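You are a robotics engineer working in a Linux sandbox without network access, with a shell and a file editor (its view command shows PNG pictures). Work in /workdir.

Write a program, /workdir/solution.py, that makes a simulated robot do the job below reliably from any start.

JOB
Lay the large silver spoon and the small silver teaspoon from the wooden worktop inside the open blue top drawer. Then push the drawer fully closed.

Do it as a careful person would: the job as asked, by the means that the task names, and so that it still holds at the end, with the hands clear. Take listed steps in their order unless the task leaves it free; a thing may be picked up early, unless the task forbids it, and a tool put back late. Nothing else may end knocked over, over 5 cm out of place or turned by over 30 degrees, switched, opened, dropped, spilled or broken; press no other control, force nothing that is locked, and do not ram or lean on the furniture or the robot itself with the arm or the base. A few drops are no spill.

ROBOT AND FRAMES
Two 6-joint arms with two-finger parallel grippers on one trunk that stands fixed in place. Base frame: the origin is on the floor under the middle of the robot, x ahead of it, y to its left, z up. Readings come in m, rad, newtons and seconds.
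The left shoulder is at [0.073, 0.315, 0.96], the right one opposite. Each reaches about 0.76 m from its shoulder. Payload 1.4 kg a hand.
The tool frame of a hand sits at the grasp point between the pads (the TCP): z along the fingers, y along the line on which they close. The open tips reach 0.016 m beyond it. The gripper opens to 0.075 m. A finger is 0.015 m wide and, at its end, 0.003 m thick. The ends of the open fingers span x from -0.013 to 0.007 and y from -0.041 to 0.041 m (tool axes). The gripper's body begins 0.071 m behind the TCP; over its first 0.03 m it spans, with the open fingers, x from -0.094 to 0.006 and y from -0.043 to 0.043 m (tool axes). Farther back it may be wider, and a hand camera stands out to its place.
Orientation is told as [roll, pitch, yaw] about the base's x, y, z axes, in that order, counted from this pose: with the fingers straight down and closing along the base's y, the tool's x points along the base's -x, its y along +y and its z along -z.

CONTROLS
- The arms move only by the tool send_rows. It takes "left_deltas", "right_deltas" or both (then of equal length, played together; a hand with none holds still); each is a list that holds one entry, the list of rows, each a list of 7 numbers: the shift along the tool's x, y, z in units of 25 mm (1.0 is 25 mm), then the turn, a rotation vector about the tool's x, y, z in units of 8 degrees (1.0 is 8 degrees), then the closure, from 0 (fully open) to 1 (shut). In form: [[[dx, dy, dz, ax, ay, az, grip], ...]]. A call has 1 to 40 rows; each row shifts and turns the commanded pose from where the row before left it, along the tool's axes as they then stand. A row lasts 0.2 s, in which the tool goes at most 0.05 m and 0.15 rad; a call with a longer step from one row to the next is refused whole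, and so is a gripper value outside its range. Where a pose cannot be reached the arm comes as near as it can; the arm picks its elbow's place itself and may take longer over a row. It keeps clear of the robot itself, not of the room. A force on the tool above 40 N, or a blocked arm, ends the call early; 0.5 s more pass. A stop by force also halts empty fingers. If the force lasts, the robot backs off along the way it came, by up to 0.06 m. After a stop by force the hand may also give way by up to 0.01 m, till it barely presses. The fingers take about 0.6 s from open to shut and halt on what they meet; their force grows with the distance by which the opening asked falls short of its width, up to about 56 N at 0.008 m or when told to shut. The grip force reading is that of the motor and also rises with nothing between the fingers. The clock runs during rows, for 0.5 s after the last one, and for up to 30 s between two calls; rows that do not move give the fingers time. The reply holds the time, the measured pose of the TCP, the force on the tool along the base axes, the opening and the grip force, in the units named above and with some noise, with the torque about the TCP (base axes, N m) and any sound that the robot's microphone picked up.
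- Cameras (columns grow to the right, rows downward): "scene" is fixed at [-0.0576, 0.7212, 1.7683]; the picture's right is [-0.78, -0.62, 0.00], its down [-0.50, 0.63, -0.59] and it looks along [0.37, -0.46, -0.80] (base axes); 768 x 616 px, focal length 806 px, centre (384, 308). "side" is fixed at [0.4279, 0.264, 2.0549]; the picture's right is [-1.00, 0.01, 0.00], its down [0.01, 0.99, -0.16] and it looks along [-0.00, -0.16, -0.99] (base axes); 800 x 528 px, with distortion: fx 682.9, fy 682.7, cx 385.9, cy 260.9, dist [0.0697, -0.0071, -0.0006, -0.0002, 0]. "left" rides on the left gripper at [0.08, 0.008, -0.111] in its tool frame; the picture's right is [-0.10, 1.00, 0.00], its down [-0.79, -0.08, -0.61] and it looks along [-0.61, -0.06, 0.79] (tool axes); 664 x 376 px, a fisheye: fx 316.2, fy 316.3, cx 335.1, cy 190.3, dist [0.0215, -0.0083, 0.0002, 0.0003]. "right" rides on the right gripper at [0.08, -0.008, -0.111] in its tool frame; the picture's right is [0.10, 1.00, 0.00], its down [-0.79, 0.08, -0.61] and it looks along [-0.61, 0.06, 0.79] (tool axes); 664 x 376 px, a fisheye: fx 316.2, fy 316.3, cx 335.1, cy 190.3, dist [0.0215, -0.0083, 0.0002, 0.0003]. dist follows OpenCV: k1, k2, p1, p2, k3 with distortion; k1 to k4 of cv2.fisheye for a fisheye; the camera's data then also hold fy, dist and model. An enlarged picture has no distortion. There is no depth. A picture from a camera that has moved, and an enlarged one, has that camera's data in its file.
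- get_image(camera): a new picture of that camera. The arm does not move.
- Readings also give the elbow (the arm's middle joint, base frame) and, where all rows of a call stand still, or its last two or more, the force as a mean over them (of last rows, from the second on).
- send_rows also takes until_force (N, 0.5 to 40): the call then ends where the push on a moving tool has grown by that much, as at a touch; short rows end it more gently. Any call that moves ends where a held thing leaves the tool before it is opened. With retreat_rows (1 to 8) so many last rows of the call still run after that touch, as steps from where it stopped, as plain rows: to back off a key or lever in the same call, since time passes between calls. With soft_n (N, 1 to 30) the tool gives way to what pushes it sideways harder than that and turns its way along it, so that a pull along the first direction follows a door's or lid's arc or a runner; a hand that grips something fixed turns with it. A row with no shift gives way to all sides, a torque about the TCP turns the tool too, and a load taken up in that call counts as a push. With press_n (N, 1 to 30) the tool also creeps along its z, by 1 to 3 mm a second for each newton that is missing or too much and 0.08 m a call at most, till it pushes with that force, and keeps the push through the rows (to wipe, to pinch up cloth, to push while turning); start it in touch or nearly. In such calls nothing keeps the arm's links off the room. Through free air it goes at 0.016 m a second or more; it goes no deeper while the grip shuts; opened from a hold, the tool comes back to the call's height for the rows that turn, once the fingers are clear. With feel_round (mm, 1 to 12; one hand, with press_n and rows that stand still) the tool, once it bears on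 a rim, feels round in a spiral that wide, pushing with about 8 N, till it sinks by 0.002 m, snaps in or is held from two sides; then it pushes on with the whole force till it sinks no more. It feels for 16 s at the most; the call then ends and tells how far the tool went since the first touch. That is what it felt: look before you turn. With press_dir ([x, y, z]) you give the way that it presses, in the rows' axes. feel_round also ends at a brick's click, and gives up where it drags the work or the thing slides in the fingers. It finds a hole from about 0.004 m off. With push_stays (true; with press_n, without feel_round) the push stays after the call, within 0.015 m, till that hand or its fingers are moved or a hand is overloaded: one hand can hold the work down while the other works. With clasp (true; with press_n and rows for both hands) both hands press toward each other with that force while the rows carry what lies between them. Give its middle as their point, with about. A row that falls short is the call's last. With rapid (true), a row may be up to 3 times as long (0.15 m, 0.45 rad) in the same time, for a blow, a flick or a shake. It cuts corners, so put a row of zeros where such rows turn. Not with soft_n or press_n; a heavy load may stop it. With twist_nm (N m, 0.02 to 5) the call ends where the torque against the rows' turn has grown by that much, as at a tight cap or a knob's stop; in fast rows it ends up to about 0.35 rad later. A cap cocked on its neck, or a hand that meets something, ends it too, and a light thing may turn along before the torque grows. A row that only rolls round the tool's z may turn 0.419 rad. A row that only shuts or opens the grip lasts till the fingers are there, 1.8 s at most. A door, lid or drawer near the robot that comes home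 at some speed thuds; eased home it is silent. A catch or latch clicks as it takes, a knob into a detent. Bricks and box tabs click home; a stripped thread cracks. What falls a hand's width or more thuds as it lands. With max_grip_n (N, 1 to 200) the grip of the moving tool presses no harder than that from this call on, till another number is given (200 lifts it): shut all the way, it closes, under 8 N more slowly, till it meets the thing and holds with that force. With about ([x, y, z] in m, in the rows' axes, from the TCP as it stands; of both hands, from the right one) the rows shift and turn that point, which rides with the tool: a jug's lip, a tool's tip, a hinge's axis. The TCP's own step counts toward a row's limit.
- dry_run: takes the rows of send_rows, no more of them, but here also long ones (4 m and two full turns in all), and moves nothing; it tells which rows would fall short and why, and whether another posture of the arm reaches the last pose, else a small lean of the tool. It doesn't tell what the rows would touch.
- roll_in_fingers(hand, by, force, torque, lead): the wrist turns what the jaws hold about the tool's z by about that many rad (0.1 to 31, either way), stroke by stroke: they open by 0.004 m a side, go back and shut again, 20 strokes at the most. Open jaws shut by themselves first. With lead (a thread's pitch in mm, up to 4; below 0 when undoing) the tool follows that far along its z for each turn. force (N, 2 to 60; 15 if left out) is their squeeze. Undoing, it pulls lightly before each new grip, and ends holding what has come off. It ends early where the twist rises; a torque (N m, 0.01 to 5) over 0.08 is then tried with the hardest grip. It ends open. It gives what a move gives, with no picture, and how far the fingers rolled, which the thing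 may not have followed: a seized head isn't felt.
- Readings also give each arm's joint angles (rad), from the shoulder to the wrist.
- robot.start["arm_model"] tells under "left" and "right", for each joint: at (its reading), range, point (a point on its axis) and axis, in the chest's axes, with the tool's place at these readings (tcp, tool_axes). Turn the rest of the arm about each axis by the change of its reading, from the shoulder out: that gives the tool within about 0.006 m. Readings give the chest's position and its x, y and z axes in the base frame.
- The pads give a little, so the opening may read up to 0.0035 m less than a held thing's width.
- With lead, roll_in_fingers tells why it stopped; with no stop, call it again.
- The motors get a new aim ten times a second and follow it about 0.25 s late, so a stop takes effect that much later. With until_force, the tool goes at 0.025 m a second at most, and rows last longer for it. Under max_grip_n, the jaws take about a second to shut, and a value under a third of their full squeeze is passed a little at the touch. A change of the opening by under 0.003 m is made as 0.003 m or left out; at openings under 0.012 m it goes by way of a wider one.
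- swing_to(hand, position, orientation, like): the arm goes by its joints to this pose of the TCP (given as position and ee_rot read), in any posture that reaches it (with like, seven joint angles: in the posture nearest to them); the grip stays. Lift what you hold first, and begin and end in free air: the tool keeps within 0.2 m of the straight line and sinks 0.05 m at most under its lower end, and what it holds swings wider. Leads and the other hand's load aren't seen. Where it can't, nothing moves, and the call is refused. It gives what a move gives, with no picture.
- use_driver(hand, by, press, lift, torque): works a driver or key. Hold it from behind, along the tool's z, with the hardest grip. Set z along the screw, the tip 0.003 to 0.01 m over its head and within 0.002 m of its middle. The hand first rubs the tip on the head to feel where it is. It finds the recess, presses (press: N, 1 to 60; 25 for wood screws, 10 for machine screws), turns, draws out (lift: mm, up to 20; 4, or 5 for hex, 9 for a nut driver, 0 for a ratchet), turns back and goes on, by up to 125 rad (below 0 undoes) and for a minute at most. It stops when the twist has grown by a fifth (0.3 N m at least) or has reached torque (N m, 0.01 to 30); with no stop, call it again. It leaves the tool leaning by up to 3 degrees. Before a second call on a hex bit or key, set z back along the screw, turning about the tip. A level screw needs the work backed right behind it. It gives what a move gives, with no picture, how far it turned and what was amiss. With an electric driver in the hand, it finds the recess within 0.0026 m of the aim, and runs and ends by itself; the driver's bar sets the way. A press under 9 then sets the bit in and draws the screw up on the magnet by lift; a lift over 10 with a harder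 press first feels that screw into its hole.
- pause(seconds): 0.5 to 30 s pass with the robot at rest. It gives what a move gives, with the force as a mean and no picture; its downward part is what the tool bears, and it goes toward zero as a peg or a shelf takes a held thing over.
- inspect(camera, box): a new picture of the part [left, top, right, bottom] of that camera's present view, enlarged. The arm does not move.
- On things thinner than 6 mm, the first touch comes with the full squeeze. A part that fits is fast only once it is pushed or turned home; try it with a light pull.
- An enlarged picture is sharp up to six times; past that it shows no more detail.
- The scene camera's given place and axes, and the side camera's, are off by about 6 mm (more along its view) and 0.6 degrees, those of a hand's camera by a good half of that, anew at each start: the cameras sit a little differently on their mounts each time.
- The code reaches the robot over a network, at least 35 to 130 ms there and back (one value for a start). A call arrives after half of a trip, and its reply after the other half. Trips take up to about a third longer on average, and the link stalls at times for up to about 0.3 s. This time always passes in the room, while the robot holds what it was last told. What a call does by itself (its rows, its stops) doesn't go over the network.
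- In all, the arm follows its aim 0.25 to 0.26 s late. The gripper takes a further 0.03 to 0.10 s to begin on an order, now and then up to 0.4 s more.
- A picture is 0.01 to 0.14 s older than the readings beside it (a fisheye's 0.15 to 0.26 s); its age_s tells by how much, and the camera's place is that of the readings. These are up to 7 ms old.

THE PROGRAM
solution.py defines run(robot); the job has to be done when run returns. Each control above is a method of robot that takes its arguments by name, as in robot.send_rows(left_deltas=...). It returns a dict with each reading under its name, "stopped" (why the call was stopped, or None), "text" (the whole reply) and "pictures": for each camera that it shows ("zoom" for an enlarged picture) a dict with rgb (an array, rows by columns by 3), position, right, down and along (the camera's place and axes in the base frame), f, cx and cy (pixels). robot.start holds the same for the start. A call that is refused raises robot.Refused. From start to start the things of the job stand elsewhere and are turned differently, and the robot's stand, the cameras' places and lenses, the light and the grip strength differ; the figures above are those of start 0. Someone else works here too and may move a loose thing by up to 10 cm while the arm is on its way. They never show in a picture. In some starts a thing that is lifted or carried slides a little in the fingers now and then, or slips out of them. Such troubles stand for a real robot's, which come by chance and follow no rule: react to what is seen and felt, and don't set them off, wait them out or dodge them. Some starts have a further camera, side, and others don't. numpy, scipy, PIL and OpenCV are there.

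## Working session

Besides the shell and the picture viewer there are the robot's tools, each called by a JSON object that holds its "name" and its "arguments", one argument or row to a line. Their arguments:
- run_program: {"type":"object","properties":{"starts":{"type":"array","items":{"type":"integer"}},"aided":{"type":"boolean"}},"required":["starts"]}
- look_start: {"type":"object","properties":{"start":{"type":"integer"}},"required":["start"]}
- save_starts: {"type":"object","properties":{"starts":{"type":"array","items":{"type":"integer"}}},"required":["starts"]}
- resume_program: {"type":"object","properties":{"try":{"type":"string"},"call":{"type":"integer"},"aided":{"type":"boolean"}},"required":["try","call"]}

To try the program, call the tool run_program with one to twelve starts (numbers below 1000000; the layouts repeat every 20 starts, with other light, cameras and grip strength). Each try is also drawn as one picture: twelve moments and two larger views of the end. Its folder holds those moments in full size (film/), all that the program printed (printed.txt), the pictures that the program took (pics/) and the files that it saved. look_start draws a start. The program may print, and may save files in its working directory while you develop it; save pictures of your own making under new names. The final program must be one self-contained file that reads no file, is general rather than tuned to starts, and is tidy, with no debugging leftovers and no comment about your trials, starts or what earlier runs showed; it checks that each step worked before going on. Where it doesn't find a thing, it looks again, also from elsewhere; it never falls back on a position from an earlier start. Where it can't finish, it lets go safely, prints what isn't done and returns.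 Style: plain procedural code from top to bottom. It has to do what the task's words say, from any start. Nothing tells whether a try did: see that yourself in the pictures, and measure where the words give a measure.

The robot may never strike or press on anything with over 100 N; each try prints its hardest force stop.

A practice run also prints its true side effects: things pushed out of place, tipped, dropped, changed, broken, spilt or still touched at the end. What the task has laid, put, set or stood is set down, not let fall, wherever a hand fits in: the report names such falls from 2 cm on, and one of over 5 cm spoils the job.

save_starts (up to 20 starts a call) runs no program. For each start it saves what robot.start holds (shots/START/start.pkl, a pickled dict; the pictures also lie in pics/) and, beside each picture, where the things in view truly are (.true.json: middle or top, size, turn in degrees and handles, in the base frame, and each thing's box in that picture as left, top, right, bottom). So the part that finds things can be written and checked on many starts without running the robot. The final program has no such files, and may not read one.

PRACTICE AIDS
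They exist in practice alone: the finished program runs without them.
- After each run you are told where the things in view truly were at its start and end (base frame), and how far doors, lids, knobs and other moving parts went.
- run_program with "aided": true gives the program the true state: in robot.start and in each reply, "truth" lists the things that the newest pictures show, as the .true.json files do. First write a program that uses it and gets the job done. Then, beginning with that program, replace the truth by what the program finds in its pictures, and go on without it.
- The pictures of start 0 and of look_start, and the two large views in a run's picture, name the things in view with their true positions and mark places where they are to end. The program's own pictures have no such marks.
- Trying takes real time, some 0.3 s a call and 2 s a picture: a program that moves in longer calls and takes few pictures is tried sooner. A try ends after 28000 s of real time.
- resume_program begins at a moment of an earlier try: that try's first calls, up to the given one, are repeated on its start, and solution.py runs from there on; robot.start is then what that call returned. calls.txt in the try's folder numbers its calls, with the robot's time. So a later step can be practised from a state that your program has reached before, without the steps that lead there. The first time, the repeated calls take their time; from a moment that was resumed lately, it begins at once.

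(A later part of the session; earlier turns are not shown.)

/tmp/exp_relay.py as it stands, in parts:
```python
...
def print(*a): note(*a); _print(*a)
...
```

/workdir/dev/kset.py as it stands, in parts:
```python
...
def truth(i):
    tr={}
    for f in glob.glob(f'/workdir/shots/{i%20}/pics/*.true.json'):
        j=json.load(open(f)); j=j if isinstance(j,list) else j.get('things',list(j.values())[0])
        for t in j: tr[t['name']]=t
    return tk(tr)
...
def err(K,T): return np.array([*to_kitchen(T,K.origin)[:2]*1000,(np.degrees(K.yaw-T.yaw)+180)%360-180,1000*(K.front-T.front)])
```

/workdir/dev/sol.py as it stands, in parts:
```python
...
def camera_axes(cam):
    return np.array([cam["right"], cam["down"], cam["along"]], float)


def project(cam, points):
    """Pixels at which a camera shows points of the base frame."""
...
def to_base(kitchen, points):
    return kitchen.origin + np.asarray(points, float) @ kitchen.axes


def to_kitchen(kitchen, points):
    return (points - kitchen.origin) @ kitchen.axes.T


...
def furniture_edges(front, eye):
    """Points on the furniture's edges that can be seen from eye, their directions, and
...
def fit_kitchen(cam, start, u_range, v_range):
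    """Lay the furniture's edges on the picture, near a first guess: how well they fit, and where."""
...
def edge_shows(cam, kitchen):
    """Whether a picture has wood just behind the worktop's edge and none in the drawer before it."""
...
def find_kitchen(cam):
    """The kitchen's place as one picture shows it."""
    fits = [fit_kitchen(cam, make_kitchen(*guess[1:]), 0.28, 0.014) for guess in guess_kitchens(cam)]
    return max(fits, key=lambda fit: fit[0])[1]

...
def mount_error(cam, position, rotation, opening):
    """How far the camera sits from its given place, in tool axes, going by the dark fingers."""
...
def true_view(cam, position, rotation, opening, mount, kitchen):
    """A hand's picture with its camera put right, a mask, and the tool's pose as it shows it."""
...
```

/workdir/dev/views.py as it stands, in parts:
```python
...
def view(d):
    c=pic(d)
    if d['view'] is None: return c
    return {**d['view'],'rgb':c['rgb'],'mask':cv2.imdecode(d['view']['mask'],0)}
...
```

{"name": "run_program", "arguments": {
  "starts": [300,301,302,303,304,305,306,307,308,309]
}}

```text
start 300: the program ran to its end; ended at 159 s after 83 calls; force stops 0; side effects: none; picture: runs/023_start300/film.png
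truly, at the start (base frame, m): spoon middle [0.582, 0.353, 0.919], turned 121.0 degrees; top shake counter drawer inside top [0.64, 0.168, 0.76], turned -45.0 degrees; teaspoon middle [0.553, 0.277, 0.917], turned 135.0 degrees; top shake counter drawer middle [0.593, 0.121, 0.778], slid to 0.32 (shut 0.0, open 0.475); gym towel middle [0.543, -0.324, 1.132], its own corners [[0.639, -0.222, 1.019], [0.444, -0.405, 1.032], [0.455, -0.423, 1.026], [0.645, -0.238, 1.037]], 12% lying open; shaker cup middle [0.622, 0.622, 0.985], turned 135.0 degrees
truly, at the end (base frame, m): spoon middle [0.748, 0.324, 0.769], turned 143.0 degrees; teaspoon middle [0.758, 0.389, 0.767], turned 135.0 degrees; top shake counter drawer middle [0.819, 0.347, 0.778], slid to 0.0 (shut 0.0, open 0.475); gym towel middle [0.543, -0.324, 1.132], its own corners [[0.639, -0.222, 1.019], [0.444, -0.405, 1.032], [0.455, -0.423, 1.026], [0.645, -0.238, 1.037]], 12% lying open
truly, parts that move: top shake counter drawer slides from 0 (shut) to 475 (open) mm: 320 at the start, 0 to 320 on the way, 0 at the end; shake mixer power switch slides from 0 (shut) to 16 (open) mm: 0 at the start, 0 to 0 on the way, 0 at the end; second shake counter drawer slides from 0 (shut) to 475 (open) mm: 0 at the start, 0 to 0 on the way, 0 at the end; third shake counter drawer slides from 0 (shut) to 475 (open) mm: 0 at the start, 0 to 0 on the way, 0 at the end
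The teaspoon lies in the drawer.
The spoon lies in the drawer.
The drawer is shut.

start 301: the program ran to its end; ended at 160 s after 79 calls; force stops 0; side effects: none; picture: runs/023_start301/film.png
truly, at the start (base frame, m): spoon middle [0.598, 0.363, 0.919], turned 130.0 degrees; top shake counter drawer inside top [0.64, 0.168, 0.76], turned -45.0 degrees; teaspoon middle [0.577, 0.266, 0.917], turned -34.0 degrees; top shake counter drawer middle [0.593, 0.121, 0.778], slid to 0.32 (shut 0.0, open 0.475); gym towel middle [0.543, -0.324, 1.132], its own corners [[0.639, -0.222, 1.019], [0.444, -0.405, 1.032], [0.455, -0.423, 1.026], [0.645, -0.238, 1.037]], 12% lying open; shaker cup middle [0.622, 0.622, 0.985], turned 135.0 degrees
truly, at the end (base frame, m): spoon middle [0.74, 0.333, 0.769], turned 135.0 degrees; teaspoon middle [0.787, 0.366, 0.767], turned -46.0 degrees; top shake counter drawer middle [0.819, 0.347, 0.778], slid to -0.0 (shut 0.0, open 0.475); gym towel middle [0.543, -0.324, 1.132], its own corners [[0.639, -0.222, 1.019], [0.444, -0.405, 1.032], [0.455, -0.423, 1.026], [0.645, -0.238, 1.037]], 12% lying open
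truly, parts that move: top shake counter drawer slides from 0 (shut) to 475 (open) mm: 320 at the start, 0 to 320 on the way, -0 at the end; shake mixer power switch slides from 0 (shut) to 16 (open) mm: 0 at the start, 0 to 0 on the way, 0 at the end; second shake counter drawer slides from 0 (shut) to 475 (open) mm: 0 at the start, 0 to 0 on the way, 0 at the end; third shake counter drawer slides from 0 (shut) to 475 (open) mm: 0 at the start, 0 to 0 on the way, 0 at the end
The teaspoon lies in the drawer.
The spoon lies in the drawer.
The drawer is shut.

start 302: the program ran to its end; ended at 164 s after 79 calls; force stops 0; side effects: none; picture: runs/023_start302/film.png
truly, at the start (base frame, m): spoon middle [0.546, 0.273, 0.919], turned 163.0 degrees; top shake counter drawer inside top [0.64, 0.027, 0.76], turned -45.0 degrees; teaspoon middle [0.553, 0.136, 0.917], turned 135.0 degrees; top shake counter drawer middle [0.593, -0.02, 0.778], slid to 0.32 (shut 0.0, open 0.475); gym towel middle [0.543, -0.465, 1.132], its own corners [[0.639, -0.363, 1.019], [0.444, -0.546, 1.032], [0.455, -0.564, 1.026], [0.645, -0.38, 1.037]], 12% lying open; shaker cup middle [0.622, 0.481, 0.985], turned 135.0 degrees; shaker lid middle [0.622, 0.481, 1.077], turned 135.0 degrees
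truly, at the end (base frame, m): spoon middle [0.745, 0.264, 0.769], turned 135.0 degrees; teaspoon middle [0.733, 0.192, 0.767], turned 134.0 degrees; top shake counter drawer middle [0.819, 0.206, 0.778], slid to -0.0 (shut 0.0, open 0.475); gym towel middle [0.543, -0.465, 1.132], its own corners [[0.639, -0.363, 1.019], [0.444, -0.546, 1.032], [0.455, -0.564, 1.026], [0.645, -0.38, 1.037]], 12% lying open
truly, parts that move: top shake counter drawer slides from 0 (shut) to 475 (open) mm: 320 at the start, 0 to 320.1 on the way, -0 at the end; shake mixer power switch slides from 0 (shut) to 16 (open) mm: 0 at the start, 0 to 0 on the way, 0 at the end; second shake counter drawer slides from 0 (shut) to 475 (open) mm: 0 at the start, 0 to 0 on the way, 0 at the end; third shake counter drawer slides from 0 (shut) to 475 (open) mm: 0 at the start, 0 to 0 on the way, 0 at the end
The spoon lies in the drawer.
The teaspoon lies in the drawer.
The drawer is shut.

start 303: the program ran to its end; ended at 162 s after 81 calls; force stops 0; side effects: none; picture: runs/023_start303/film.png
truly, at the start (base frame, m): spoon middle [0.634, 0.229, 0.919], turned 146.0 degrees; top shake counter drawer inside top [0.64, 0.027, 0.76], turned -45.0 degrees; teaspoon middle [0.648, 0.104, 0.917], turned -47.0 degrees; top shake counter drawer middle [0.593, -0.02, 0.778], slid to 0.32 (shut 0.0, open 0.475); gym towel middle [0.543, -0.465, 1.132], its own corners [[0.639, -0.363, 1.019], [0.444, -0.546, 1.032], [0.455, -0.564, 1.026], [0.645, -0.38, 1.037]], 12% lying open; shaker cup middle [0.622, 0.481, 0.985], turned 135.0 degrees; whey tablet middle [0.73, 0.281, 0.922], turned 135.0 degrees; shaker lid middle [0.622, 0.481, 1.077], turned 135.0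 degrees; whey tablet middle [0.74, 0.243, 0.922], turned -175.0 degrees; whey tablet dish middle [0.746, 0.265, 0.917], turned 135.0 degrees
truly, at the end (base frame, m): spoon middle [0.734, 0.196, 0.769], turned 136.0 degrees; teaspoon middle [0.806, 0.21, 0.767], turned -47.0 degrees; top shake counter drawer middle [0.819, 0.206, 0.778], slid to -0.0 (shut 0.0, open 0.475); gym towel middle [0.543, -0.465, 1.132], its own corners [[0.639, -0.363, 1.019], [0.444, -0.546, 1.032], [0.455, -0.564, 1.026], [0.645, -0.38, 1.037]], 12% lying open
truly, parts that move: top shake counter drawer slides from 0 (shut) to 475 (open) mm: 320 at the start, 0 to 320.1 on the way, -0 at the end; shake mixer power switch slides from 0 (shut) to 16 (open) mm: 0 at the start, 0 to 0 on the way, 0 at the end; second shake counter drawer slides from 0 (shut) to 475 (open) mm: 0 at the start, 0 to 0 on the way, 0 at the end; third shake counter drawer slides from 0 (shut) to 475 (open) mm: 0 at the start, 0 to 0 on the way, 0 at the end; shake mixer cup holder turns from 0 (shut) to 360 (open) degrees: -0 at the start, -0 to -0 on the way, -0 at the end
The teaspoon lies in the drawer.
The spoon lies in the drawer.
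The drawer is shut.

start 304: the program ran to its end; ended at 198 s after 93 calls; force stops 0; side effects: none; picture: runs/023_start304/film.png
truly, at the start (base frame, m): spoon middle [0.576, 0.387, 0.919], turned -63.0 degrees; top shake counter drawer inside top [0.64, 0.168, 0.76], turned -45.0 degrees; teaspoon middle [0.553, 0.277, 0.917], turned 135.0 degrees; top shake counter drawer middle [0.593, 0.121, 0.778], slid to 0.32 (shut 0.0, open 0.475); gym towel middle [0.543, -0.324, 1.132], its own corners [[0.639, -0.222, 1.019], [0.444, -0.405, 1.032], [0.455, -0.423, 1.026], [0.645, -0.238, 1.037]], 12% lying open; shaker cup middle [0.622, 0.622, 0.985], turned 135.0 degrees
truly, at the end (base frame, m): spoon middle [0.8, 0.306, 0.768], turned -30.0 degrees; teaspoon middle [0.758, 0.393, 0.767], turned 134.0 degrees; top shake counter drawer middle [0.819, 0.347, 0.778], slid to 0.0 (shut 0.0, open 0.475); gym towel middle [0.543, -0.324, 1.132], its own corners [[0.639, -0.222, 1.019], [0.444, -0.405, 1.032], [0.455, -0.423, 1.026], [0.645, -0.238, 1.037]], 12% lying open
truly, parts that move: top shake counter drawer slides from 0 (shut) to 475 (open) mm: 320 at the start, 0 to 320.1 on the way, 0 at the end; shake mixer power switch slides from 0 (shut) to 16 (open) mm: 0 at the start, 0 to 0 on the way, 0 at the end; second shake counter drawer slides from 0 (shut) to 475 (open) mm: 0 at the start, 0 to 0 on the way, 0 at the end; third shake counter drawer slides from 0 (shut) to 475 (open) mm: 0 at the start, 0 to 0 on the way, 0 at the end
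The teaspoon lies in the drawer.
The spoon lies in the drawer.
The drawer is shut.

start 305: the program ran to its end; ended at 211 s after 106 calls; force stops 0; side effects: none; picture: runs/023_start305/film.png
truly, at the start (base frame, m): spoon middle [0.547, 0.227, 0.919], turned 128.0 degrees; top shake counter drawer inside top [0.64, 0.027, 0.76], turned -45.0 degrees; teaspoon middle [0.553, 0.136, 0.917], turned 135.0 degrees; top shake counter drawer middle [0.593, -0.02, 0.778], slid to 0.32 (shut 0.0, open 0.475); gym towel middle [0.543, -0.465, 1.132], its own corners [[0.639, -0.363, 1.019], [0.444, -0.546, 1.032], [0.455, -0.564, 1.026], [0.645, -0.38, 1.037]], 12% lying open; shaker cup middle [0.622, 0.481, 0.985], turned 135.0 degrees; whey tablet middle [0.73, 0.281, 0.922], turned 135.0 degrees; shaker lid middle [0.622, 0.481, 1.077], turned 135.0 degrees; whey tablet middle [0.74, 0.243, 0.922], turned -175.0 degrees; whey tablet dish middle [0.746, 0.265, 0.917], turned 135.0 degrees
truly, at the end (base frame, m): spoon middle [0.734, 0.196, 0.769], turned 134.0 degrees; teaspoon middle [0.775, 0.238, 0.767], turned 134.0 degrees; top shake counter drawer middle [0.819, 0.206, 0.778], slid to -0.0 (shut 0.0, open 0.475); gym towel middle [0.543, -0.465, 1.132], its own corners [[0.639, -0.363, 1.019], [0.444, -0.546, 1.032], [0.455, -0.564, 1.026], [0.645, -0.38, 1.037]], 12% lying open
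truly, parts that move: top shake counter drawer slides from 0 (shut) to 475 (open) mm: 320 at the start, 0 to 320.1 on the way, -0 at the end; shake mixer power switch slides from 0 (shut) to 16 (open) mm: 0 at the start, 0 to 0 on the way, 0 at the end; third shake counter drawer slides from 0 (shut) to 475 (open) mm: 0 at the start, 0 to 0 on the way, 0 at the end; second shake counter drawer slides from 0 (shut) to 475 (open) mm: 0 at the start, 0 to 0 on the way, 0 at the end
The teaspoon lies in the drawer.
The spoon lies in the drawer.
The drawer is shut.

start 306: the program ran to its end; ended at 185 s after 90 calls; force stops 0; side effects: none; picture: runs/023_start306/film.png
truly, at the start (base frame, m): spoon middle [0.553, 0.279, 0.919], turned 150.0 degrees; top shake counter drawer inside top [0.604, 0.062, 0.76], turned -45.0 degrees; teaspoon middle [0.538, 0.166, 0.917], turned -31.0 degrees; top shake counter drawer middle [0.557, 0.015, 0.778], slid to 0.32 (shut 0.0, open 0.475); gym towel middle [0.508, -0.43, 1.132], its own corners [[0.603, -0.328, 1.019], [0.409, -0.511, 1.032], [0.42, -0.529, 1.026], [0.61, -0.344, 1.037]], 12% lying open; shaker cup middle [0.587, 0.516, 0.985], turned 135.0 degrees; shaker lid middle [0.587, 0.516, 1.077], turned 135.0 degrees; shaker cup middle [0.672, 0.46, 0.985], turned 135.0 degrees; shaker lid middle [0.672, 0.46, 1.077], turned 135.0 degrees
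truly, at the end (base frame, m): spoon middle [0.697, 0.233, 0.769], turned 138.0 degrees; teaspoon middle [0.754, 0.263, 0.767], turned -44.0 degrees; top shake counter drawer middle [0.784, 0.241, 0.778], slid to -0.0 (shut 0.0, open 0.475); gym towel middle [0.508, -0.43, 1.132], its own corners [[0.603, -0.328, 1.019], [0.409, -0.511, 1.032], [0.42, -0.529, 1.026], [0.61, -0.344, 1.037]], 12% lying open
truly, parts that move: top shake counter drawer slides from 0 (shut) to 475 (open) mm: 320 at the start, 0 to 320 on the way, -0 at the end; shake mixer power switch slides from 0 (shut) to 16 (open) mm: 0 at the start, 0 to 0 on the way, 0 at the end; second shake counter drawer slides from 0 (shut) to 475 (open) mm: 0 at the start, 0 to 0 on the way, 0 at the end
The teaspoon lies in the drawer.
The spoon lies in the drawer.
The drawer is shut.

start 307: the program ran to its end; ended at 161 s after 78 calls; force stops 0; side effects: none; picture: runs/023_start307/film.png
truly, at the start (base frame, m): spoon middle [0.623, 0.346, 0.919], turned 137.0 degrees; top shake counter drawer inside top [0.64, 0.168, 0.76], turned -45.0 degrees; teaspoon middle [0.553, 0.277, 0.917], turned 135.0 degrees; top shake counter drawer middle [0.593, 0.121, 0.778], slid to 0.32 (shut 0.0, open 0.475); gym towel middle [0.543, -0.324, 1.132], its own corners [[0.639, -0.222, 1.019], [0.444, -0.405, 1.032], [0.455, -0.423, 1.026], [0.645, -0.238, 1.037]], 12% lying open; shaker cup middle [0.622, 0.622, 0.985], turned 135.0 degrees
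truly, at the end (base frame, m): spoon middle [0.753, 0.336, 0.769], turned 134.0 degrees; teaspoon middle [0.793, 0.378, 0.767], turned 135.0 degrees; top shake counter drawer middle [0.819, 0.347, 0.778], slid to -0.0 (shut 0.0, open 0.475); gym towel middle [0.543, -0.324, 1.132], its own corners [[0.639, -0.222, 1.019], [0.444, -0.405, 1.032], [0.455, -0.423, 1.026], [0.645, -0.238, 1.037]], 12% lying open
truly, parts that move: top shake counter drawer slides from 0 (shut) to 475 (open) mm: 320 at the start, 0 to 320 on the way, -0 at the end; shake mixer power switch slides from 0 (shut) to 16 (open) mm: 0 at the start, 0 to 0 on the way, 0 at the end; second shake counter drawer slides from 0 (shut) to 475 (open) mm: 0 at the start, 0 to 0 on the way, 0 at the end; third shake counter drawer slides from 0 (shut) to 475 (open) mm: 0 at the start, 0 to 0 on the way, 0 at the end; shake mixer cup holder turns from 0 (shut) to 360 (open) degrees: -0 at the start, -0 to -0 on the way, -0 at the end
The teaspoon lies in the drawer.
The spoon lies in the drawer.
The drawer is shut.

start 308: the program ran to its end; ended at 174 s after 85 calls; force stops 0; side effects: none; picture: runs/023_start308/film.png
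truly, at the start (base frame, m): spoon middle [0.525, 0.194, 0.919], turned 127.0 degrees; top shake counter drawer inside top [0.604, 0.062, 0.76], turned -45.0 degrees; teaspoon middle [0.535, 0.281, 0.917], turned -41.0 degrees; top shake counter drawer middle [0.557, 0.015, 0.778], slid to 0.32 (shut 0.0, open 0.475); gym towel middle [0.508, -0.43, 1.132], its own corners [[0.603, -0.328, 1.019], [0.409, -0.511, 1.032], [0.42, -0.529, 1.026], [0.61, -0.344, 1.037]], 12% lying open; whey tablet middle [0.694, 0.317, 0.922], turned 135.0 degrees; shaker cup middle [0.587, 0.516, 0.985], turned 135.0 degrees; whey tablet middle [0.705, 0.278, 0.922], turned -175.0 degrees; whey tablet dish middle [0.711, 0.301, 0.917], turned 135.0 degrees; shaker lid middle [0.587, 0.516, 1.077], turned 135.0 degrees; shaker cup middle [0.672, 0.46, 0.985], turned 135.0 degrees; whey tablet middle [0.733, 0.307, 0.922], turned -125.0 degrees
truly, at the end (base frame, m): spoon middle [0.718, 0.217, 0.769], turned 134.0 degrees; teaspoon middle [0.76, 0.256, 0.767], turned -45.0 degrees; top shake counter drawer middle [0.784, 0.241, 0.778], slid to -0.0 (shut 0.0, open 0.475); gym towel middle [0.508, -0.43, 1.132], its own corners [[0.603, -0.328, 1.019], [0.409, -0.511, 1.032], [0.42, -0.529, 1.026], [0.61, -0.344, 1.037]], 12% lying open
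truly, parts that move: top shake counter drawer slides from 0 (shut) to 475 (open) mm: 320 at the start, 0 to 320.1 on the way, -0 at the end; shake mixer power switch slides from 0 (shut) to 16 (open) mm: 0 at the start, 0 to 0 on the way, 0 at the end; second shake counter drawer slides from 0 (shut) to 475 (open) mm: 0 at the start, 0 to 0 on the way, 0 at the end; third shake counter drawer slides from 0 (shut) to 475 (open) mm: 0 at the start, 0 to 0 on the way, 0 at the end
The teaspoon lies in the drawer.
The spoon lies in the drawer.
The drawer is shut.

start 309: the program ran to its end; ended at 227 s after 114 calls; force stops 0; side effects: none; picture: runs/023_start309/film.png
truly, at the start (base frame, m): spoon middle [0.677, 0.118, 0.919], turned -33.0 degrees; top shake counter drawer inside top [0.71, 0.027, 0.76], turned -45.0 degrees; teaspoon middle [0.735, 0.165, 0.917], turned 138.0 degrees; top shake counter drawer middle [0.663, -0.02, 0.778], slid to 0.32 (shut 0.0, open 0.475); gym towel middle [0.614, -0.465, 1.132], its own corners [[0.709, -0.363, 1.019], [0.515, -0.546, 1.032], [0.526, -0.564, 1.026], [0.716, -0.38, 1.037]], 12% lying open; shaker cup middle [0.693, 0.481, 0.985], turned 135.0 degrees
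truly, at the end (base frame, m): spoon middle [0.894, 0.201, 0.768], turned -41.0 degrees; teaspoon middle [0.801, 0.222, 0.767], turned 112.0 degrees; top shake counter drawer middle [0.89, 0.206, 0.778], slid to -0.0 (shut 0.0, open 0.475); gym towel middle [0.614, -0.465, 1.132], its own corners [[0.709, -0.363, 1.019], [0.515, -0.546, 1.032], [0.526, -0.564, 1.026], [0.716, -0.38, 1.037]], 12% lying open
truly, parts that move: top shake counter drawer slides from 0 (shut) to 475 (open) mm: 320 at the start, 0 to 320 on the way, -0 at the end; shake mixer power switch slides from 0 (shut) to 16 (open) mm: 0 at the start, 0 to 0 on the way, 0 at the end; second shake counter drawer slides from 0 (shut) to 475 (open) mm: 0 at the start, 0 to 0 on the way, 0 at the end; third shake counter drawer slides from 0 (shut) to 475 (open) mm: 0 at the start, 0 to 0 on the way, 0 at the end; shake mixer cup holder turns from 0 (shut) to 360 (open) degrees: -0 at the start, -0 to -0 on the way, -0 at the end
The spoon lies in the drawer.
The teaspoon lies in the drawer.
The drawer is shut.
```

{"name": "run_program", "arguments": {
  "starts": [310,311,312,313,314,315,316,317,318,319]
}}

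```text
start 310: the program ran to its end; ended at 304 s after 165 calls; force stops 0; side effects: none; picture: runs/024_start310/film.png
truly, at the start (base frame, m): spoon middle [0.669, 0.328, 0.919], turned -52.0 degrees; top shake counter drawer inside top [0.64, 0.168, 0.76], turned -45.0 degrees; teaspoon middle [0.53, 0.326, 0.917], turned -68.0 degrees; top shake counter drawer middle [0.593, 0.121, 0.778], slid to 0.32 (shut 0.0, open 0.475); gym towel middle [0.543, -0.324, 1.132], its own corners [[0.639, -0.222, 1.019], [0.444, -0.405, 1.032], [0.455, -0.423, 1.026], [0.645, -0.238, 1.037]], 12% lying open; whey tablet middle [0.74, 0.384, 0.922], turned -175.0 degrees; whey tablet middle [0.73, 0.423, 0.922], turned 135.0 degrees; whey tablet dish middle [0.746, 0.407, 0.917], turned 135.0 degrees; whey tablet middle [0.768, 0.413, 0.922], turned -125.0 degrees; shaker cup middle [0.622, 0.622, 0.985], turned 135.0 degrees; shaker cup middle [0.707, 0.566, 0.985], turned 135.0 degrees; shaker lid middle [0.622, 0.622, 1.077], turned 135.0 degrees; shaker lid middle [0.707, 0.566, 1.077], turned 135.0 degrees
truly, at the end (base frame, m): spoon middle [0.793, 0.309, 0.768], turned -31.0 degrees; teaspoon middle [0.792, 0.365, 0.767], turned -45.0 degrees; top shake counter drawer middle [0.819, 0.347, 0.778], slid to -0.0 (shut 0.0, open 0.475); gym towel middle [0.543, -0.324, 1.132], its own corners [[0.639, -0.222, 1.019], [0.444, -0.405, 1.032], [0.455, -0.423, 1.026], [0.645, -0.238, 1.037]], 12% lying open
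truly, parts that move: top shake counter drawer slides from 0 (shut) to 475 (open) mm: 320 at the start, 0 to 320.2 on the way, -0 at the end; shake mixer power switch slides from 0 (shut) to 16 (open) mm: 0 at the start, 0 to 0 on the way, 0 at the end; second shake counter drawer slides from 0 (shut) to 475 (open) mm: 0 at the start, 0 to 0 on the way, 0 at the end; third shake counter drawer slides from 0 (shut) to 475 (open) mm: 0 at the start, 0 to 0 on the way, 0 at the end; shake mixer cup holder turns from 0 (shut) to 360 (open) degrees: -0 at the start, -0 to -0 on the way, -0 at the end
The teaspoon lies in the drawer.
The spoon lies in the drawer.
The drawer is shut.

start 311: the program ran to its end; ended at 201 s after 94 calls; force stops 0; side effects: none; picture: runs/024_start311/film.png
truly, at the start (base frame, m): spoon middle [0.665, 0.199, 0.919], turned -42.0 degrees; top shake counter drawer inside top [0.71, -0.044, 0.76], turned -45.0 degrees; teaspoon middle [0.623, 0.065, 0.917], turned 135.0 degrees; top shake counter drawer middle [0.663, -0.091, 0.778], slid to 0.32 (shut 0.0, open 0.475); gym towel middle [0.614, -0.536, 1.132], its own corners [[0.709, -0.434, 1.019], [0.515, -0.617, 1.032], [0.526, -0.635, 1.026], [0.716, -0.45, 1.037]], 12% lying open; shaker cup middle [0.693, 0.41, 0.985], turned 135.0 degrees
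truly, at the end (base frame, m): spoon middle [0.825, 0.075, 0.768], turned -54.0 degrees; teaspoon middle [0.769, 0.22, 0.767], turned 166.0 degrees; top shake counter drawer middle [0.89, 0.135, 0.778], slid to -0.0 (shut 0.0, open 0.475); gym towel middle [0.614, -0.536, 1.132], its own corners [[0.709, -0.434, 1.019], [0.515, -0.617, 1.032], [0.526, -0.635, 1.026], [0.716, -0.45, 1.037]], 12% lying open
truly, parts that move: top shake counter drawer slides from 0 (shut) to 475 (open) mm: 320 at the start, 0 to 320.1 on the way, -0 at the end; shake mixer power switch slides from 0 (shut) to 16 (open) mm: 0 at the start, 0 to 0 on the way, 0 at the end; shake mixer cup holder turns from 0 (shut) to 360 (open) degrees: -0 at the start, -0 to -0 on the way, -0 at the end; second shake counter drawer slides from 0 (shut) to 475 (open) mm: 0 at the start, 0 to 0 on the way, 0 at the end; third shake counter drawer slides from 0 (shut) to 475 (open) mm: 0 at the start, 0 to 0 on the way, 0 at the end
The spoon lies in the drawer.
The teaspoon lies in the drawer.
The drawer is shut.

start 312: the program ran to its end; ended at 301 s after 148 calls; force stops 0; side effects: none; picture: runs/024_start312/film.png
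truly, at the start (base frame, m): spoon middle [0.729, 0.078, 0.919], turned 144.0 degrees; top shake counter drawer inside top [0.675, -0.009, 0.76], turned -45.0 degrees; teaspoon middle [0.588, 0.1, 0.917], turned 135.0 degrees; top shake counter drawer middle [0.628, -0.056, 0.778], slid to 0.32 (shut 0.0, open 0.475); gym towel middle [0.578, -0.5, 1.132], its own corners [[0.674, -0.398, 1.019], [0.48, -0.582, 1.032], [0.49, -0.6, 1.026], [0.68, -0.415, 1.037]], 12% lying open; shaker cup middle [0.658, 0.445, 0.985], turned 135.0 degrees
truly, at the end (base frame, m): spoon middle [0.768, 0.163, 0.769], turned 150.0 degrees; teaspoon middle [0.752, 0.224, 0.767], turned 153.0 degrees; top shake counter drawer middle [0.854, 0.171, 0.778], slid to -0.0 (shut 0.0, open 0.475); gym towel middle [0.578, -0.5, 1.132], its own corners [[0.674, -0.398, 1.019], [0.48, -0.582, 1.032], [0.49, -0.6, 1.026], [0.68, -0.415, 1.037]], 12% lying open
truly, parts that move: top shake counter drawer slides from 0 (shut) to 475 (open) mm: 320 at the start, 0 to 320 on the way, -0 at the end; shake mixer power switch slides from 0 (shut) to 16 (open) mm: 0 at the start, 0 to 0 on the way, 0 at the end; second shake counter drawer slides from 0 (shut) to 475 (open) mm: 0 at the start, 0 to 0 on the way, 0 at the end; shake mixer cup holder turns from 0 (shut) to 360 (open) degrees: -0 at the start, -0 to -0 on the way, -0 at the end; third shake counter drawer slides from 0 (shut) to 475 (open) mm: 0 at the start, 0 to 0 on the way, 0 at the end
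The teaspoon lies in the drawer.
The spoon lies in the drawer.
The drawer is shut.

start 313: the program ran to its end; ended at 270 s after 140 calls; force stops 0; side effects: none; picture: runs/024_start313/film.png
truly, at the start (base frame, m): spoon middle [0.636, 0.313, 0.919], turned -50.0 degrees; top shake counter drawer inside top [0.64, 0.168, 0.76], turned -45.0 degrees; teaspoon middle [0.667, 0.368, 0.917], turned 138.0 degrees; top shake counter drawer middle [0.593, 0.121, 0.778], slid to 0.32 (shut 0.0, open 0.475); gym towel middle [0.543, -0.324, 1.132], its own corners [[0.639, -0.222, 1.019], [0.444, -0.405, 1.032], [0.455, -0.423, 1.026], [0.645, -0.238, 1.037]], 12% lying open; whey tablet middle [0.74, 0.384, 0.922], turned -175.0 degrees; whey tablet middle [0.73, 0.423, 0.922], turned 135.0 degrees; whey tablet dish middle [0.746, 0.407, 0.917], turned 135.0 degrees; whey tablet middle [0.768, 0.413, 0.922], turned -125.0 degrees; shaker cup middle [0.622, 0.622, 0.985], turned 135.0 degrees; shaker cup middle [0.707, 0.566, 0.985], turned 135.0 degrees; shaker lid middle [0.622, 0.622, 1.077], turned 135.0 degrees; shaker lid middle [0.707, 0.566, 1.077], turned 135.0 degrees
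truly, at the end (base frame, m): spoon middle [0.81, 0.352, 0.768], turned -45.0 degrees; teaspoon middle [0.716, 0.372, 0.767], turned 109.0 degrees; top shake counter drawer middle [0.819, 0.347, 0.778], slid to 0.0 (shut 0.0, open 0.475); gym towel middle [0.543, -0.324, 1.132], its own corners [[0.639, -0.222, 1.019], [0.444, -0.405, 1.032], [0.455, -0.423, 1.026], [0.645, -0.238, 1.037]], 12% lying open
truly, parts that move: top shake counter drawer slides from 0 (shut) to 475 (open) mm: 320 at the start, 0 to 320 on the way, 0 at the end; shake mixer power switch slides from 0 (shut) to 16 (open) mm: 0 at the start, 0 to 0 on the way, 0 at the end; second shake counter drawer slides from 0 (shut) to 475 (open) mm: 0 at the start, 0 to 0 on the way, 0 at the end; third shake counter drawer slides from 0 (shut) to 475 (open) mm: 0 at the start, 0 to 0 on the way, 0 at the end; shake mixer cup holder turns from 0 (shut) to 360 (open) degrees: -0 at the start, -0 to -0 on the way, -0 at the end
The spoon lies in the drawer.
The teaspoon lies in the drawer.
The drawer is shut.

start 314: the simulator could not run this start; take another

start 315: the program ran to its end; ended at 183 s after 94 calls; force stops 0; side effects: none; picture: runs/024_start315/film.png
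truly, at the start (base frame, m): spoon middle [0.65, 0.194, 0.919], turned -45.0 degrees; top shake counter drawer inside top [0.71, 0.027, 0.76], turned -45.0 degrees; teaspoon middle [0.623, 0.136, 0.917], turned 135.0 degrees; top shake counter drawer middle [0.663, -0.02, 0.778], slid to 0.32 (shut 0.0, open 0.475); gym towel middle [0.614, -0.465, 1.132], its own corners [[0.709, -0.363, 1.019], [0.515, -0.546, 1.032], [0.526, -0.564, 1.026], [0.716, -0.38, 1.037]], 12% lying open; shaker cup middle [0.693, 0.481, 0.985], turned 135.0 degrees
truly, at the end (base frame, m): spoon middle [0.913, 0.176, 0.768], turned -45.0 degrees; teaspoon middle [0.826, 0.181, 0.767], turned 109.0 degrees; top shake counter drawer middle [0.89, 0.206, 0.778], slid to 0.0 (shut 0.0, open 0.475); gym towel middle [0.614, -0.465, 1.132], its own corners [[0.709, -0.363, 1.019], [0.515, -0.546, 1.032], [0.526, -0.564, 1.026], [0.716, -0.38, 1.037]], 12% lying open
truly, parts that move: top shake counter drawer slides from 0 (shut) to 475 (open) mm: 320 at the start, 0 to 320.1 on the way, 0 at the end; shake mixer power switch slides from 0 (shut) to 16 (open) mm: 0 at the start, 0 to 0 on the way, 0 at the end; second shake counter drawer slides from 0 (shut) to 475 (open) mm: 0 at the start, 0 to 0 on the way, 0 at the end; third shake counter drawer slides from 0 (shut) to 475 (open) mm: 0 at the start, 0 to 0 on the way, 0 at the end
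The spoon lies in the drawer.
The teaspoon lies in the drawer.
The drawer is shut.

start 316: the program ran to its end; ended at 215 s after 106 calls; force stops 0; side effects: none; picture: runs/024_start316/film.png
truly, at the start (base frame, m): spoon middle [0.632, 0.187, 0.919], turned 121.0 degrees; top shake counter drawer inside top [0.64, 0.027, 0.76], turned -45.0 degrees; teaspoon middle [0.476, 0.262, 0.917], turned 60.0 degrees; top shake counter drawer middle [0.593, -0.02, 0.778], slid to 0.32 (shut 0.0, open 0.475); gym towel middle [0.543, -0.465, 1.132], its own corners [[0.639, -0.363, 1.019], [0.444, -0.546, 1.032], [0.455, -0.564, 1.026], [0.645, -0.38, 1.037]], 12% lying open; shaker cup middle [0.622, 0.481, 0.985], turned 135.0 degrees; whey tablet middle [0.73, 0.281, 0.922], turned 135.0 degrees; shaker lid middle [0.622, 0.481, 1.077], turned 135.0 degrees; whey tablet middle [0.74, 0.243, 0.922], turned -175.0 degrees; whey tablet dish middle [0.746, 0.265, 0.917], turned 135.0 degrees
truly, at the end (base frame, m): spoon middle [0.724, 0.234, 0.769], turned 116.0 degrees; teaspoon middle [0.786, 0.218, 0.767], turned -44.0 degrees; top shake counter drawer middle [0.819, 0.206, 0.778], slid to -0.0 (shut 0.0, open 0.475); gym towel middle [0.543, -0.465, 1.132], its own corners [[0.639, -0.363, 1.019], [0.444, -0.546, 1.032], [0.455, -0.564, 1.026], [0.645, -0.38, 1.037]], 12% lying open
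truly, parts that move: top shake counter drawer slides from 0 (shut) to 475 (open) mm: 320 at the start, 0 to 320 on the way, -0 at the end; shake mixer power switch slides from 0 (shut) to 16 (open) mm: 0 at the start, 0 to 0 on the way, 0 at the end; second shake counter drawer slides from 0 (shut) to 475 (open) mm: 0 at the start, 0 to 0 on the way, 0 at the end; third shake counter drawer slides from 0 (shut) to 475 (open) mm: 0 at the start, 0 to 0 on the way, 0 at the end
The teaspoon lies in the drawer.
The spoon lies in the drawer.
The drawer is shut.

start 317: the program ran to its end; ended at 36 s after 13 calls; force stops 0; side effects: none; picture: runs/024_start317/film.png
truly, at the start (base frame, m): spoon middle [0.764, 0.124, 0.919], turned -36.0 degrees; top shake counter drawer inside top [0.71, 0.027, 0.76], turned -45.0 degrees; teaspoon middle [0.636, 0.189, 0.917], turned -126.0 degrees; top shake counter drawer middle [0.663, -0.02, 0.778], slid to 0.32 (shut 0.0, open 0.475); gym towel middle [0.614, -0.465, 1.132], its own corners [[0.709, -0.363, 1.019], [0.515, -0.546, 1.032], [0.526, -0.564, 1.026], [0.716, -0.38, 1.037]], 12% lying open; shaker cup middle [0.693, 0.481, 0.985], turned 135.0 degrees
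truly, at the end (base frame, m): spoon middle [0.764, 0.124, 0.919], turned -36.0 degrees; top shake counter drawer inside top [0.71, 0.027, 0.76], turned -45.0 degrees; teaspoon middle [0.636, 0.189, 0.917], turned -126.0 degrees; top shake counter drawer middle [0.663, -0.02, 0.778], slid to 0.32 (shut 0.0, open 0.475); gym towel middle [0.614, -0.465, 1.132], its own corners [[0.709, -0.363, 1.019], [0.515, -0.546, 1.032], [0.526, -0.564, 1.026], [0.716, -0.38, 1.037]], 12% lying open
truly, parts that move: top shake counter drawer slides from 0 (shut) to 475 (open) mm: 320 at the start, 320 to 320 on the way, 320 at the end
Not done: the open drawer was not found; nothing was moved.

start 318: the program ran to its end; ended at 242 s after 119 calls; force stops 0; side effects: none; picture: runs/024_start318/film.png
truly, at the start (base frame, m): spoon middle [0.571, 0.373, 0.919], turned -27.0 degrees; top shake counter drawer inside top [0.64, 0.168, 0.76], turned -45.0 degrees; teaspoon middle [0.553, 0.277, 0.917], turned 135.0 degrees; top shake counter drawer middle [0.593, 0.121, 0.778], slid to 0.32 (shut 0.0, open 0.475); gym towel middle [0.543, -0.324, 1.132], its own corners [[0.639, -0.222, 1.019], [0.444, -0.405, 1.032], [0.455, -0.423, 1.026], [0.645, -0.238, 1.037]], 12% lying open; shaker cup middle [0.622, 0.622, 0.985], turned 135.0 degrees
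truly, at the end (base frame, m): spoon middle [0.822, 0.348, 0.768], turned -46.0 degrees; teaspoon middle [0.763, 0.349, 0.767], turned 115.0 degrees; top shake counter drawer middle [0.819, 0.347, 0.778], slid to 0.0 (shut 0.0, open 0.475); gym towel middle [0.543, -0.324, 1.132], its own corners [[0.639, -0.222, 1.019], [0.444, -0.405, 1.032], [0.455, -0.423, 1.026], [0.645, -0.238, 1.037]], 12% lying open
truly, parts that move: top shake counter drawer slides from 0 (shut) to 475 (open) mm: 320 at the start, 0 to 320 on the way, 0 at the end; shake mixer power switch slides from 0 (shut) to 16 (open) mm: 0 at the start, 0 to 0 on the way, 0 at the end; second shake counter drawer slides from 0 (shut) to 475 (open) mm: 0 at the start, 0 to 0 on the way, 0 at the end; third shake counter drawer slides from 0 (shut) to 475 (open) mm: 0 at the start, 0 to 0 on the way, 0 at the end
The spoon lies in the drawer.
The teaspoon lies in the drawer.
The drawer is shut.

start 319: the program ran to its end; ended at 178 s after 84 calls; force stops 0; side effects: none; picture: runs/024_start319/film.png
truly, at the start (base frame, m): spoon middle [0.622, 0.089, 0.919], turned 143.0 degrees; top shake counter drawer inside top [0.64, 0.027, 0.76], turned -45.0 degrees; teaspoon middle [0.607, 0.234, 0.917], turned 138.0 degrees; top shake counter drawer middle [0.593, -0.02, 0.778], slid to 0.32 (shut 0.0, open 0.475); gym towel middle [0.543, -0.465, 1.132], its own corners [[0.639, -0.363, 1.019], [0.444, -0.546, 1.032], [0.455, -0.564, 1.026], [0.645, -0.38, 1.037]], 12% lying open; shaker cup middle [0.622, 0.481, 0.985], turned 135.0 degrees; whey tablet middle [0.73, 0.281, 0.922], turned 135.0 degrees; shaker lid middle [0.622, 0.481, 1.077], turned 135.0 degrees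; whey tablet middle [0.74, 0.243, 0.922], turned -175.0 degrees; whey tablet dish middle [0.746, 0.265, 0.917], turned 135.0 degrees
truly, at the end (base frame, m): spoon middle [0.733, 0.195, 0.769], turned 134.0 degrees; teaspoon middle [0.779, 0.241, 0.767], turned 137.0 degrees; top shake counter drawer middle [0.819, 0.206, 0.778], slid to -0.0 (shut 0.0, open 0.475); gym towel middle [0.543, -0.465, 1.132], its own corners [[0.639, -0.363, 1.019], [0.444, -0.546, 1.032], [0.455, -0.564, 1.026], [0.645, -0.38, 1.037]], 12% lying open
truly, parts that move: top shake counter drawer slides from 0 (shut) to 475 (open) mm: 320 at the start, 0 to 320 on the way, -0 at the end; shake mixer power switch slides from 0 (shut) to 16 (open) mm: 0 at the start, 0 to 0 on the way, 0 at the end; second shake counter drawer slides from 0 (shut) to 475 (open) mm: 0 at the start, 0 to 0 on the way, 0 at the end; third shake counter drawer slides from 0 (shut) to 475 (open) mm: 0 at the start, 0 to 0 on the way, 0 at the end; shake mixer cup holder turns from 0 (shut) to 360 (open) degrees: -0 at the start, -0 to -0 on the way, -0 at the end
The teaspoon lies in the drawer.
The spoon lies in the drawer.
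The drawer is shut.
```

View /workdir/runs/023_start309/film.png

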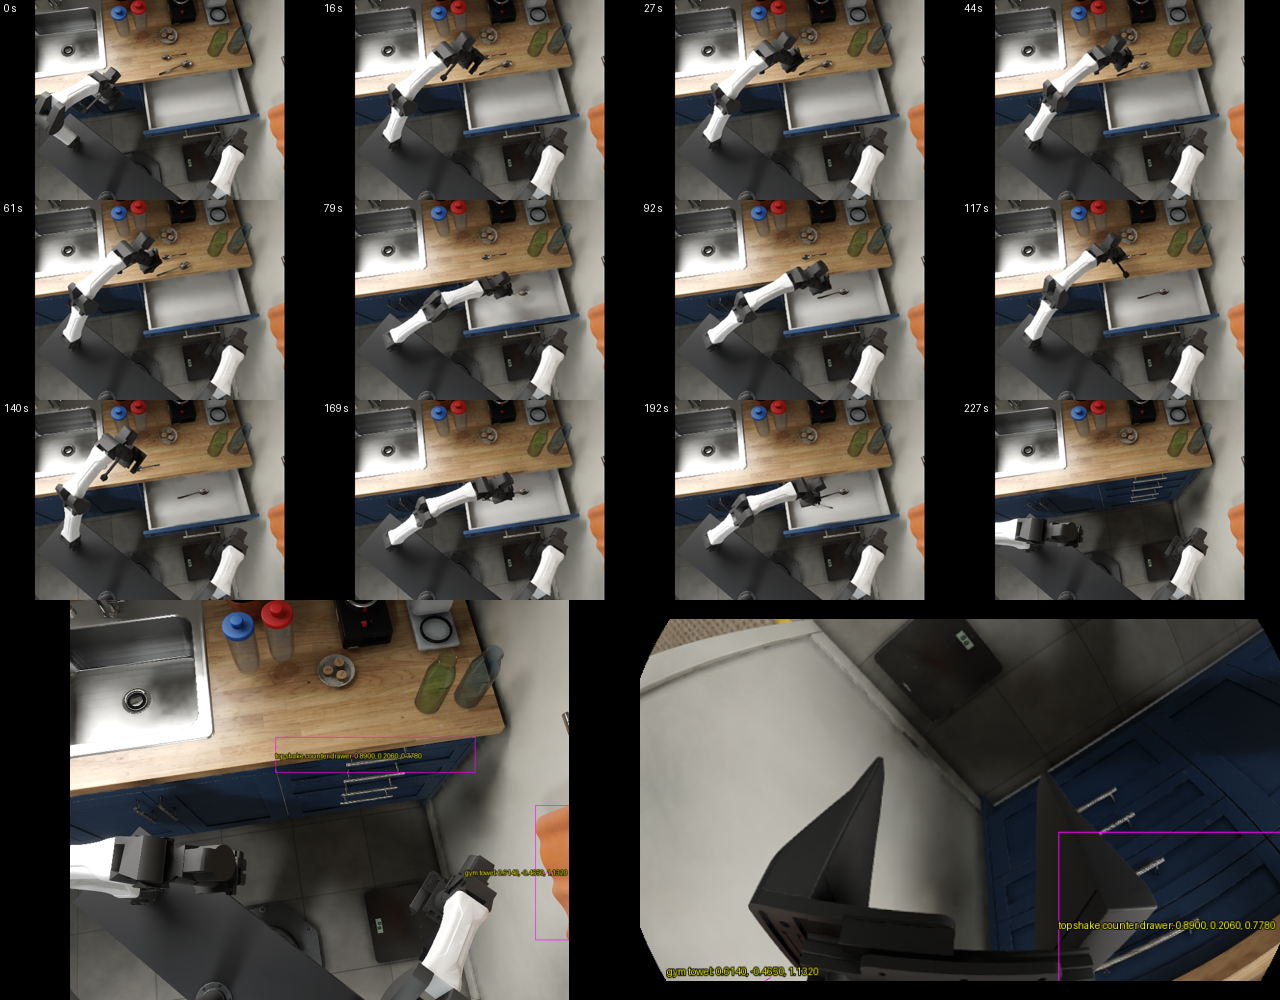

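```bash
cd /workdir && ls runs/024_start317 runs/024_start317/pics; cat runs/024_start317/calls.txt; cat dev/kset.py dev/t_kit.py; cat runs/024_start317/pics/*left.json | head -60
```

```text
runs/024_start317:
calls.txt
film
film.png
pics
printed.txt
solution.py

runs/024_start317/pics:
000_left.json
000_left.png
000_right.json
000_right.png
000_scene.json
000_scene.png
000_side.json
000_side.png
002_scene.json
002_scene.png
005_left.json
005_left.png
006_side.json
006_side.png
009_left.json
009_left.png
010_scene.json
010_scene.png
013_left.json
013_left.png
014_left.json
014_left.png
017_left.json
017_left.png
1 1.8 s send_rows
2 1.9 s get_image
3 10.6 s send_rows
4 10.6 s get_image
5 12.5 s get_image
6 19.7 s send_rows
7 19.8 s get_image
8 21.8 s get_image
9 28.6 s send_rows
10 28.6 s get_image
11 30.7 s get_image
12 36.4 s send_rows
13 36.4 s get_image
import os; os.environ['OMP_NUM_THREADS']='1'
import json,glob,pickle,numpy as np,cv2,sol
from sol import *
cv2.setNumThreads(1)
def tk(T):
    t=T['top shake counter drawer']; v=-np.array(t['axis']); v/=np.linalg.norm(v); O=np.array(t['handles'][0])+(t['now']-0.006+0.005)*v
    return make_kitchen(O[0],O[1],np.arctan2(-v[0],v[1]),-0.284)
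def truth(i):
    tr={}
    for f in glob.glob(f'/workdir/shots/{i%20}/pics/*.true.json'):
        j=json.load(open(f)); j=j if isinstance(j,list) else j.get('things',list(j.values())[0])
        for t in j: tr[t['name']]=t
    return tk(tr)
def fixed():
    for d in sorted(glob.glob('/workdir/runs/0*_start*')):
        if not os.path.exists(d+'/pics/002_scene.png') or not os.path.exists(d+'/log.pkl'): continue
        L=pickle.load(open(d+'/log.pkl','rb'))
        if len(L)<2 or 'scene' not in L[1]['cams'] or L[1]['call']!='get_image': continue
        cam=dict(L[1]['cams']['scene']); cam['rgb']=cv2.imread(d+'/pics/002_scene.png')[:,:,::-1].copy()
        yield d[-12:],cam,truth(int(d.split('start')[1]))
    for d in sorted(glob.glob('/workdir/shots/*'),key=lambda s:int(s.split('/')[-1])):
        i=int(d.split('/')[-1]); S=pickle.load(open(d+'/start.pkl','rb'))
        for c in ('scene','side'):
            if c in S['pictures']: yield '%d%s'%(i,c),S['pictures'][c],truth(i)
def err(K,T): return np.array([*to_kitchen(T,K.origin)[:2]*1000,(np.degrees(K.yaw-T.yaw)+180)%360-180,1000*(K.front-T.front)])
from kset import *
import sys
np.set_printoptions(precision=1,suppress=True,linewidth=200)
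R=[]
for k,(name,cam,T) in enumerate(fixed()):
    if 'start' not in name: break
    if k%2!=int(sys.argv[1]): continue
    K=find_kitchen(cam); e=err(K,T); line=name+' scene '+str(e); row=[*e]
    d=glob.glob('/workdir/runs/*'+name)
    if d and 'start' in name and os.path.exists(d[0]+'/pics/005_left.png'):
        L=pickle.load(open(d[0]+'/log.pkl','rb')); c=dict(L[3]['cams']['left']); c['rgb']=cv2.imread(d[0]+'/pics/005_left.png')[:,:,::-1].copy()
        r=L[2]['r']; hand=(*tool_pose(r),r['left_opening']); view=true_view(c,*hand,mount_error(c,*hand),K)
        s,H=fit_kitchen(view,K,0.14,0.042); bad=make_kitchen(*to_base(H,[0,0.1,0])[:2],H.yaw,H.front-0.1)
        row+=[*err(H,T),s*100,100*edge_shows(view,H),100*edge_shows(view,bad)]
    R.append((name,row))
pickle.dump(R,open('/tmp/kit%s.pkl'%sys.argv[1],'wb'))
{"position": [0.2247, 0.3088, 0.995], "right": [0.0952, 0.9954, -0.0022], "down": [0.7835, -0.0736, 0.6171], "along": [0.6141, -0.0605, -0.787], "f": 316.2, "cx": 335.1, "cy": 190.3, "fy": 316.3, "dist": [0.0215, -0.0083, 0.0002, 0.0003], "model": "fisheye", "age_s": 0.192}{"position": [0.1569, 0.2457, 1.1361], "right": [0.6107, 0.7905, 0.0449], "down": [0.3046, -0.2869, 0.9082], "along": [0.7309, -0.541, -0.416], "f": 316.2, "cx": 335.1, "cy": 190.3, "fy": 316.3, "dist": [0.0215, -0.0083, 0.0002, 0.0003], "model": "fisheye", "age_s": 0.19}{"position": [0.1566, 0.2442, 1.1359], "right": [0.6158, 0.7867, 0.0427], "down": [0.3031, -0.2865, 0.9088], "along": [0.7273, -0.5467, -0.4149], "f": 316.2, "cx": 335.1, "cy": 190.3, "fy": 316.3, "dist": [0.0215, -0.0083, 0.0002, 0.0003], "model": "fisheye", "age_s": 0.211}{"position": [0.1572, 0.2455, 1.1362], "right": [0.6173, 0.7855, 0.0446], "down": [0.3011, -0.2883, 0.909], "along": [0.7268, -0.5477, -0.4144], "f": 316.2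, "cx": 335.1, "cy": 190.3, "fy": 316.3, "dist": [0.0215, -0.0083, 0.0002, 0.0003], "model": "fisheye", "age_s": 0.202}{"position": [0.1572, 0.2455, 1.1362], "right": [0.6173, 0.7855, 0.0446], "down": [0.3011, -0.2883, 0.909], "along": [0.7268, -0.5476, -0.4144], "f": 316.2, "cx": 335.1, "cy": 190.3, "fy": 316.3, "dist": [0.0215, -0.0083, 0.0002, 0.0003], "model": "fisheye", "age_s": 0.202}{"position": [0.1554, 0.2416, 1.1362], "right": [0.6389, 0.768, 0.0431], "down": [0.294, -0.2956, 0.909], "along": [0.7109, -0.5681, -0.4146], "f": 316.2, "cx": 335.1, "cy": 190.3, "fy": 316.3, "dist": [0.0215, -0.0083, 0.0002, 0.0003], "model": "fisheye", "age_s": 0.206}
```

```bash
cd /workdir/dev && cat > t_317.py <<'E'
from kset import *
np.set_printoptions(precision=1,suppress=True,linewidth=200)
d='/workdir/runs/024_start317/pics/'
def load(n):
    c={k:(np.array(v) if isinstance(v,list) and k!='dist' else v) for k,v in json.load(open(d+n+'.json')).items()}; c['rgb']=cv2.imread(d+n+'.png')[:,:,::-1].copy(); return c
def tool_of(c):
    A=np.array([[-0.10,1.0,0],[-0.79,-0.08,-0.61],[-0.61,-0.06,0.79]]); R=camera_axes(c).T@A; u,_,vt=np.linalg.svd(R); R=u@vt
    return c['position']-R@[0.08,0.008,-0.111],R
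T=truth(317); ims=[]
for f,h in (('002_scene','005_left'),('006_side','009_left'),('010_scene','013_left'),('014_left','017_left')):
    K=find_kitchen(load(f)); c=load(h); hand=(*tool_of(c),0.075); view=true_view(c,*hand,mount_error(c,*hand),K)
    s,H=fit_kitchen(view,K,0.14,0.042)
    print(f,err(K,T),h,'%.3f'%s,err(H,T),edge_shows(view,H), np.degrees(Rotation.from_matrix(view['tool'][1]@hand[1].T).as_rotvec()))
    im=c['rgb'][:,:,::-1].copy()
    for q in project(view,to_base(H,furniture_edges(H.front,to_kitchen(H,view['position']))[0])): cv2.circle(im,tuple(np.int32(q)),1,(0,0,255),-1)
    ims.append(im)
cv2.imwrite('a.png',np.vstack([np.hstack([load('005_left')['rgb'][:,:,::-1],ims[0]]),np.hstack([cv2.resize(load('002_scene')['rgb'][:,:,::-1],(664,532)),cv2.resize(load('006_side')['rgb'][:,:,::-1],(664,532))])]))
E
python3 t_317.py
```

```text
002_scene [-1.2  2.8  0.1  6.2] 005_left 0.158 [27.5  1.7  0.  -6.3] False [-0.9  2.5  3.6]
006_side [-3.5 -3.1  0.   4.5] 009_left 0.167 [28.   7.1  0.1 -9.1] False [-0.4  2.1  3.2]
010_scene [-0.4  3.2  0.2  5.4] 013_left 0.168 [ 28.8  10.4   0.2 -10.5] False [-0.4  2.   3.2]
014_left [ 54.   -1.8  -3.4 -15.6] 017_left 0.175 [ 45.  -20.9  -3.6  -9.9] False [-0.3  2.1 -0. ]
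```

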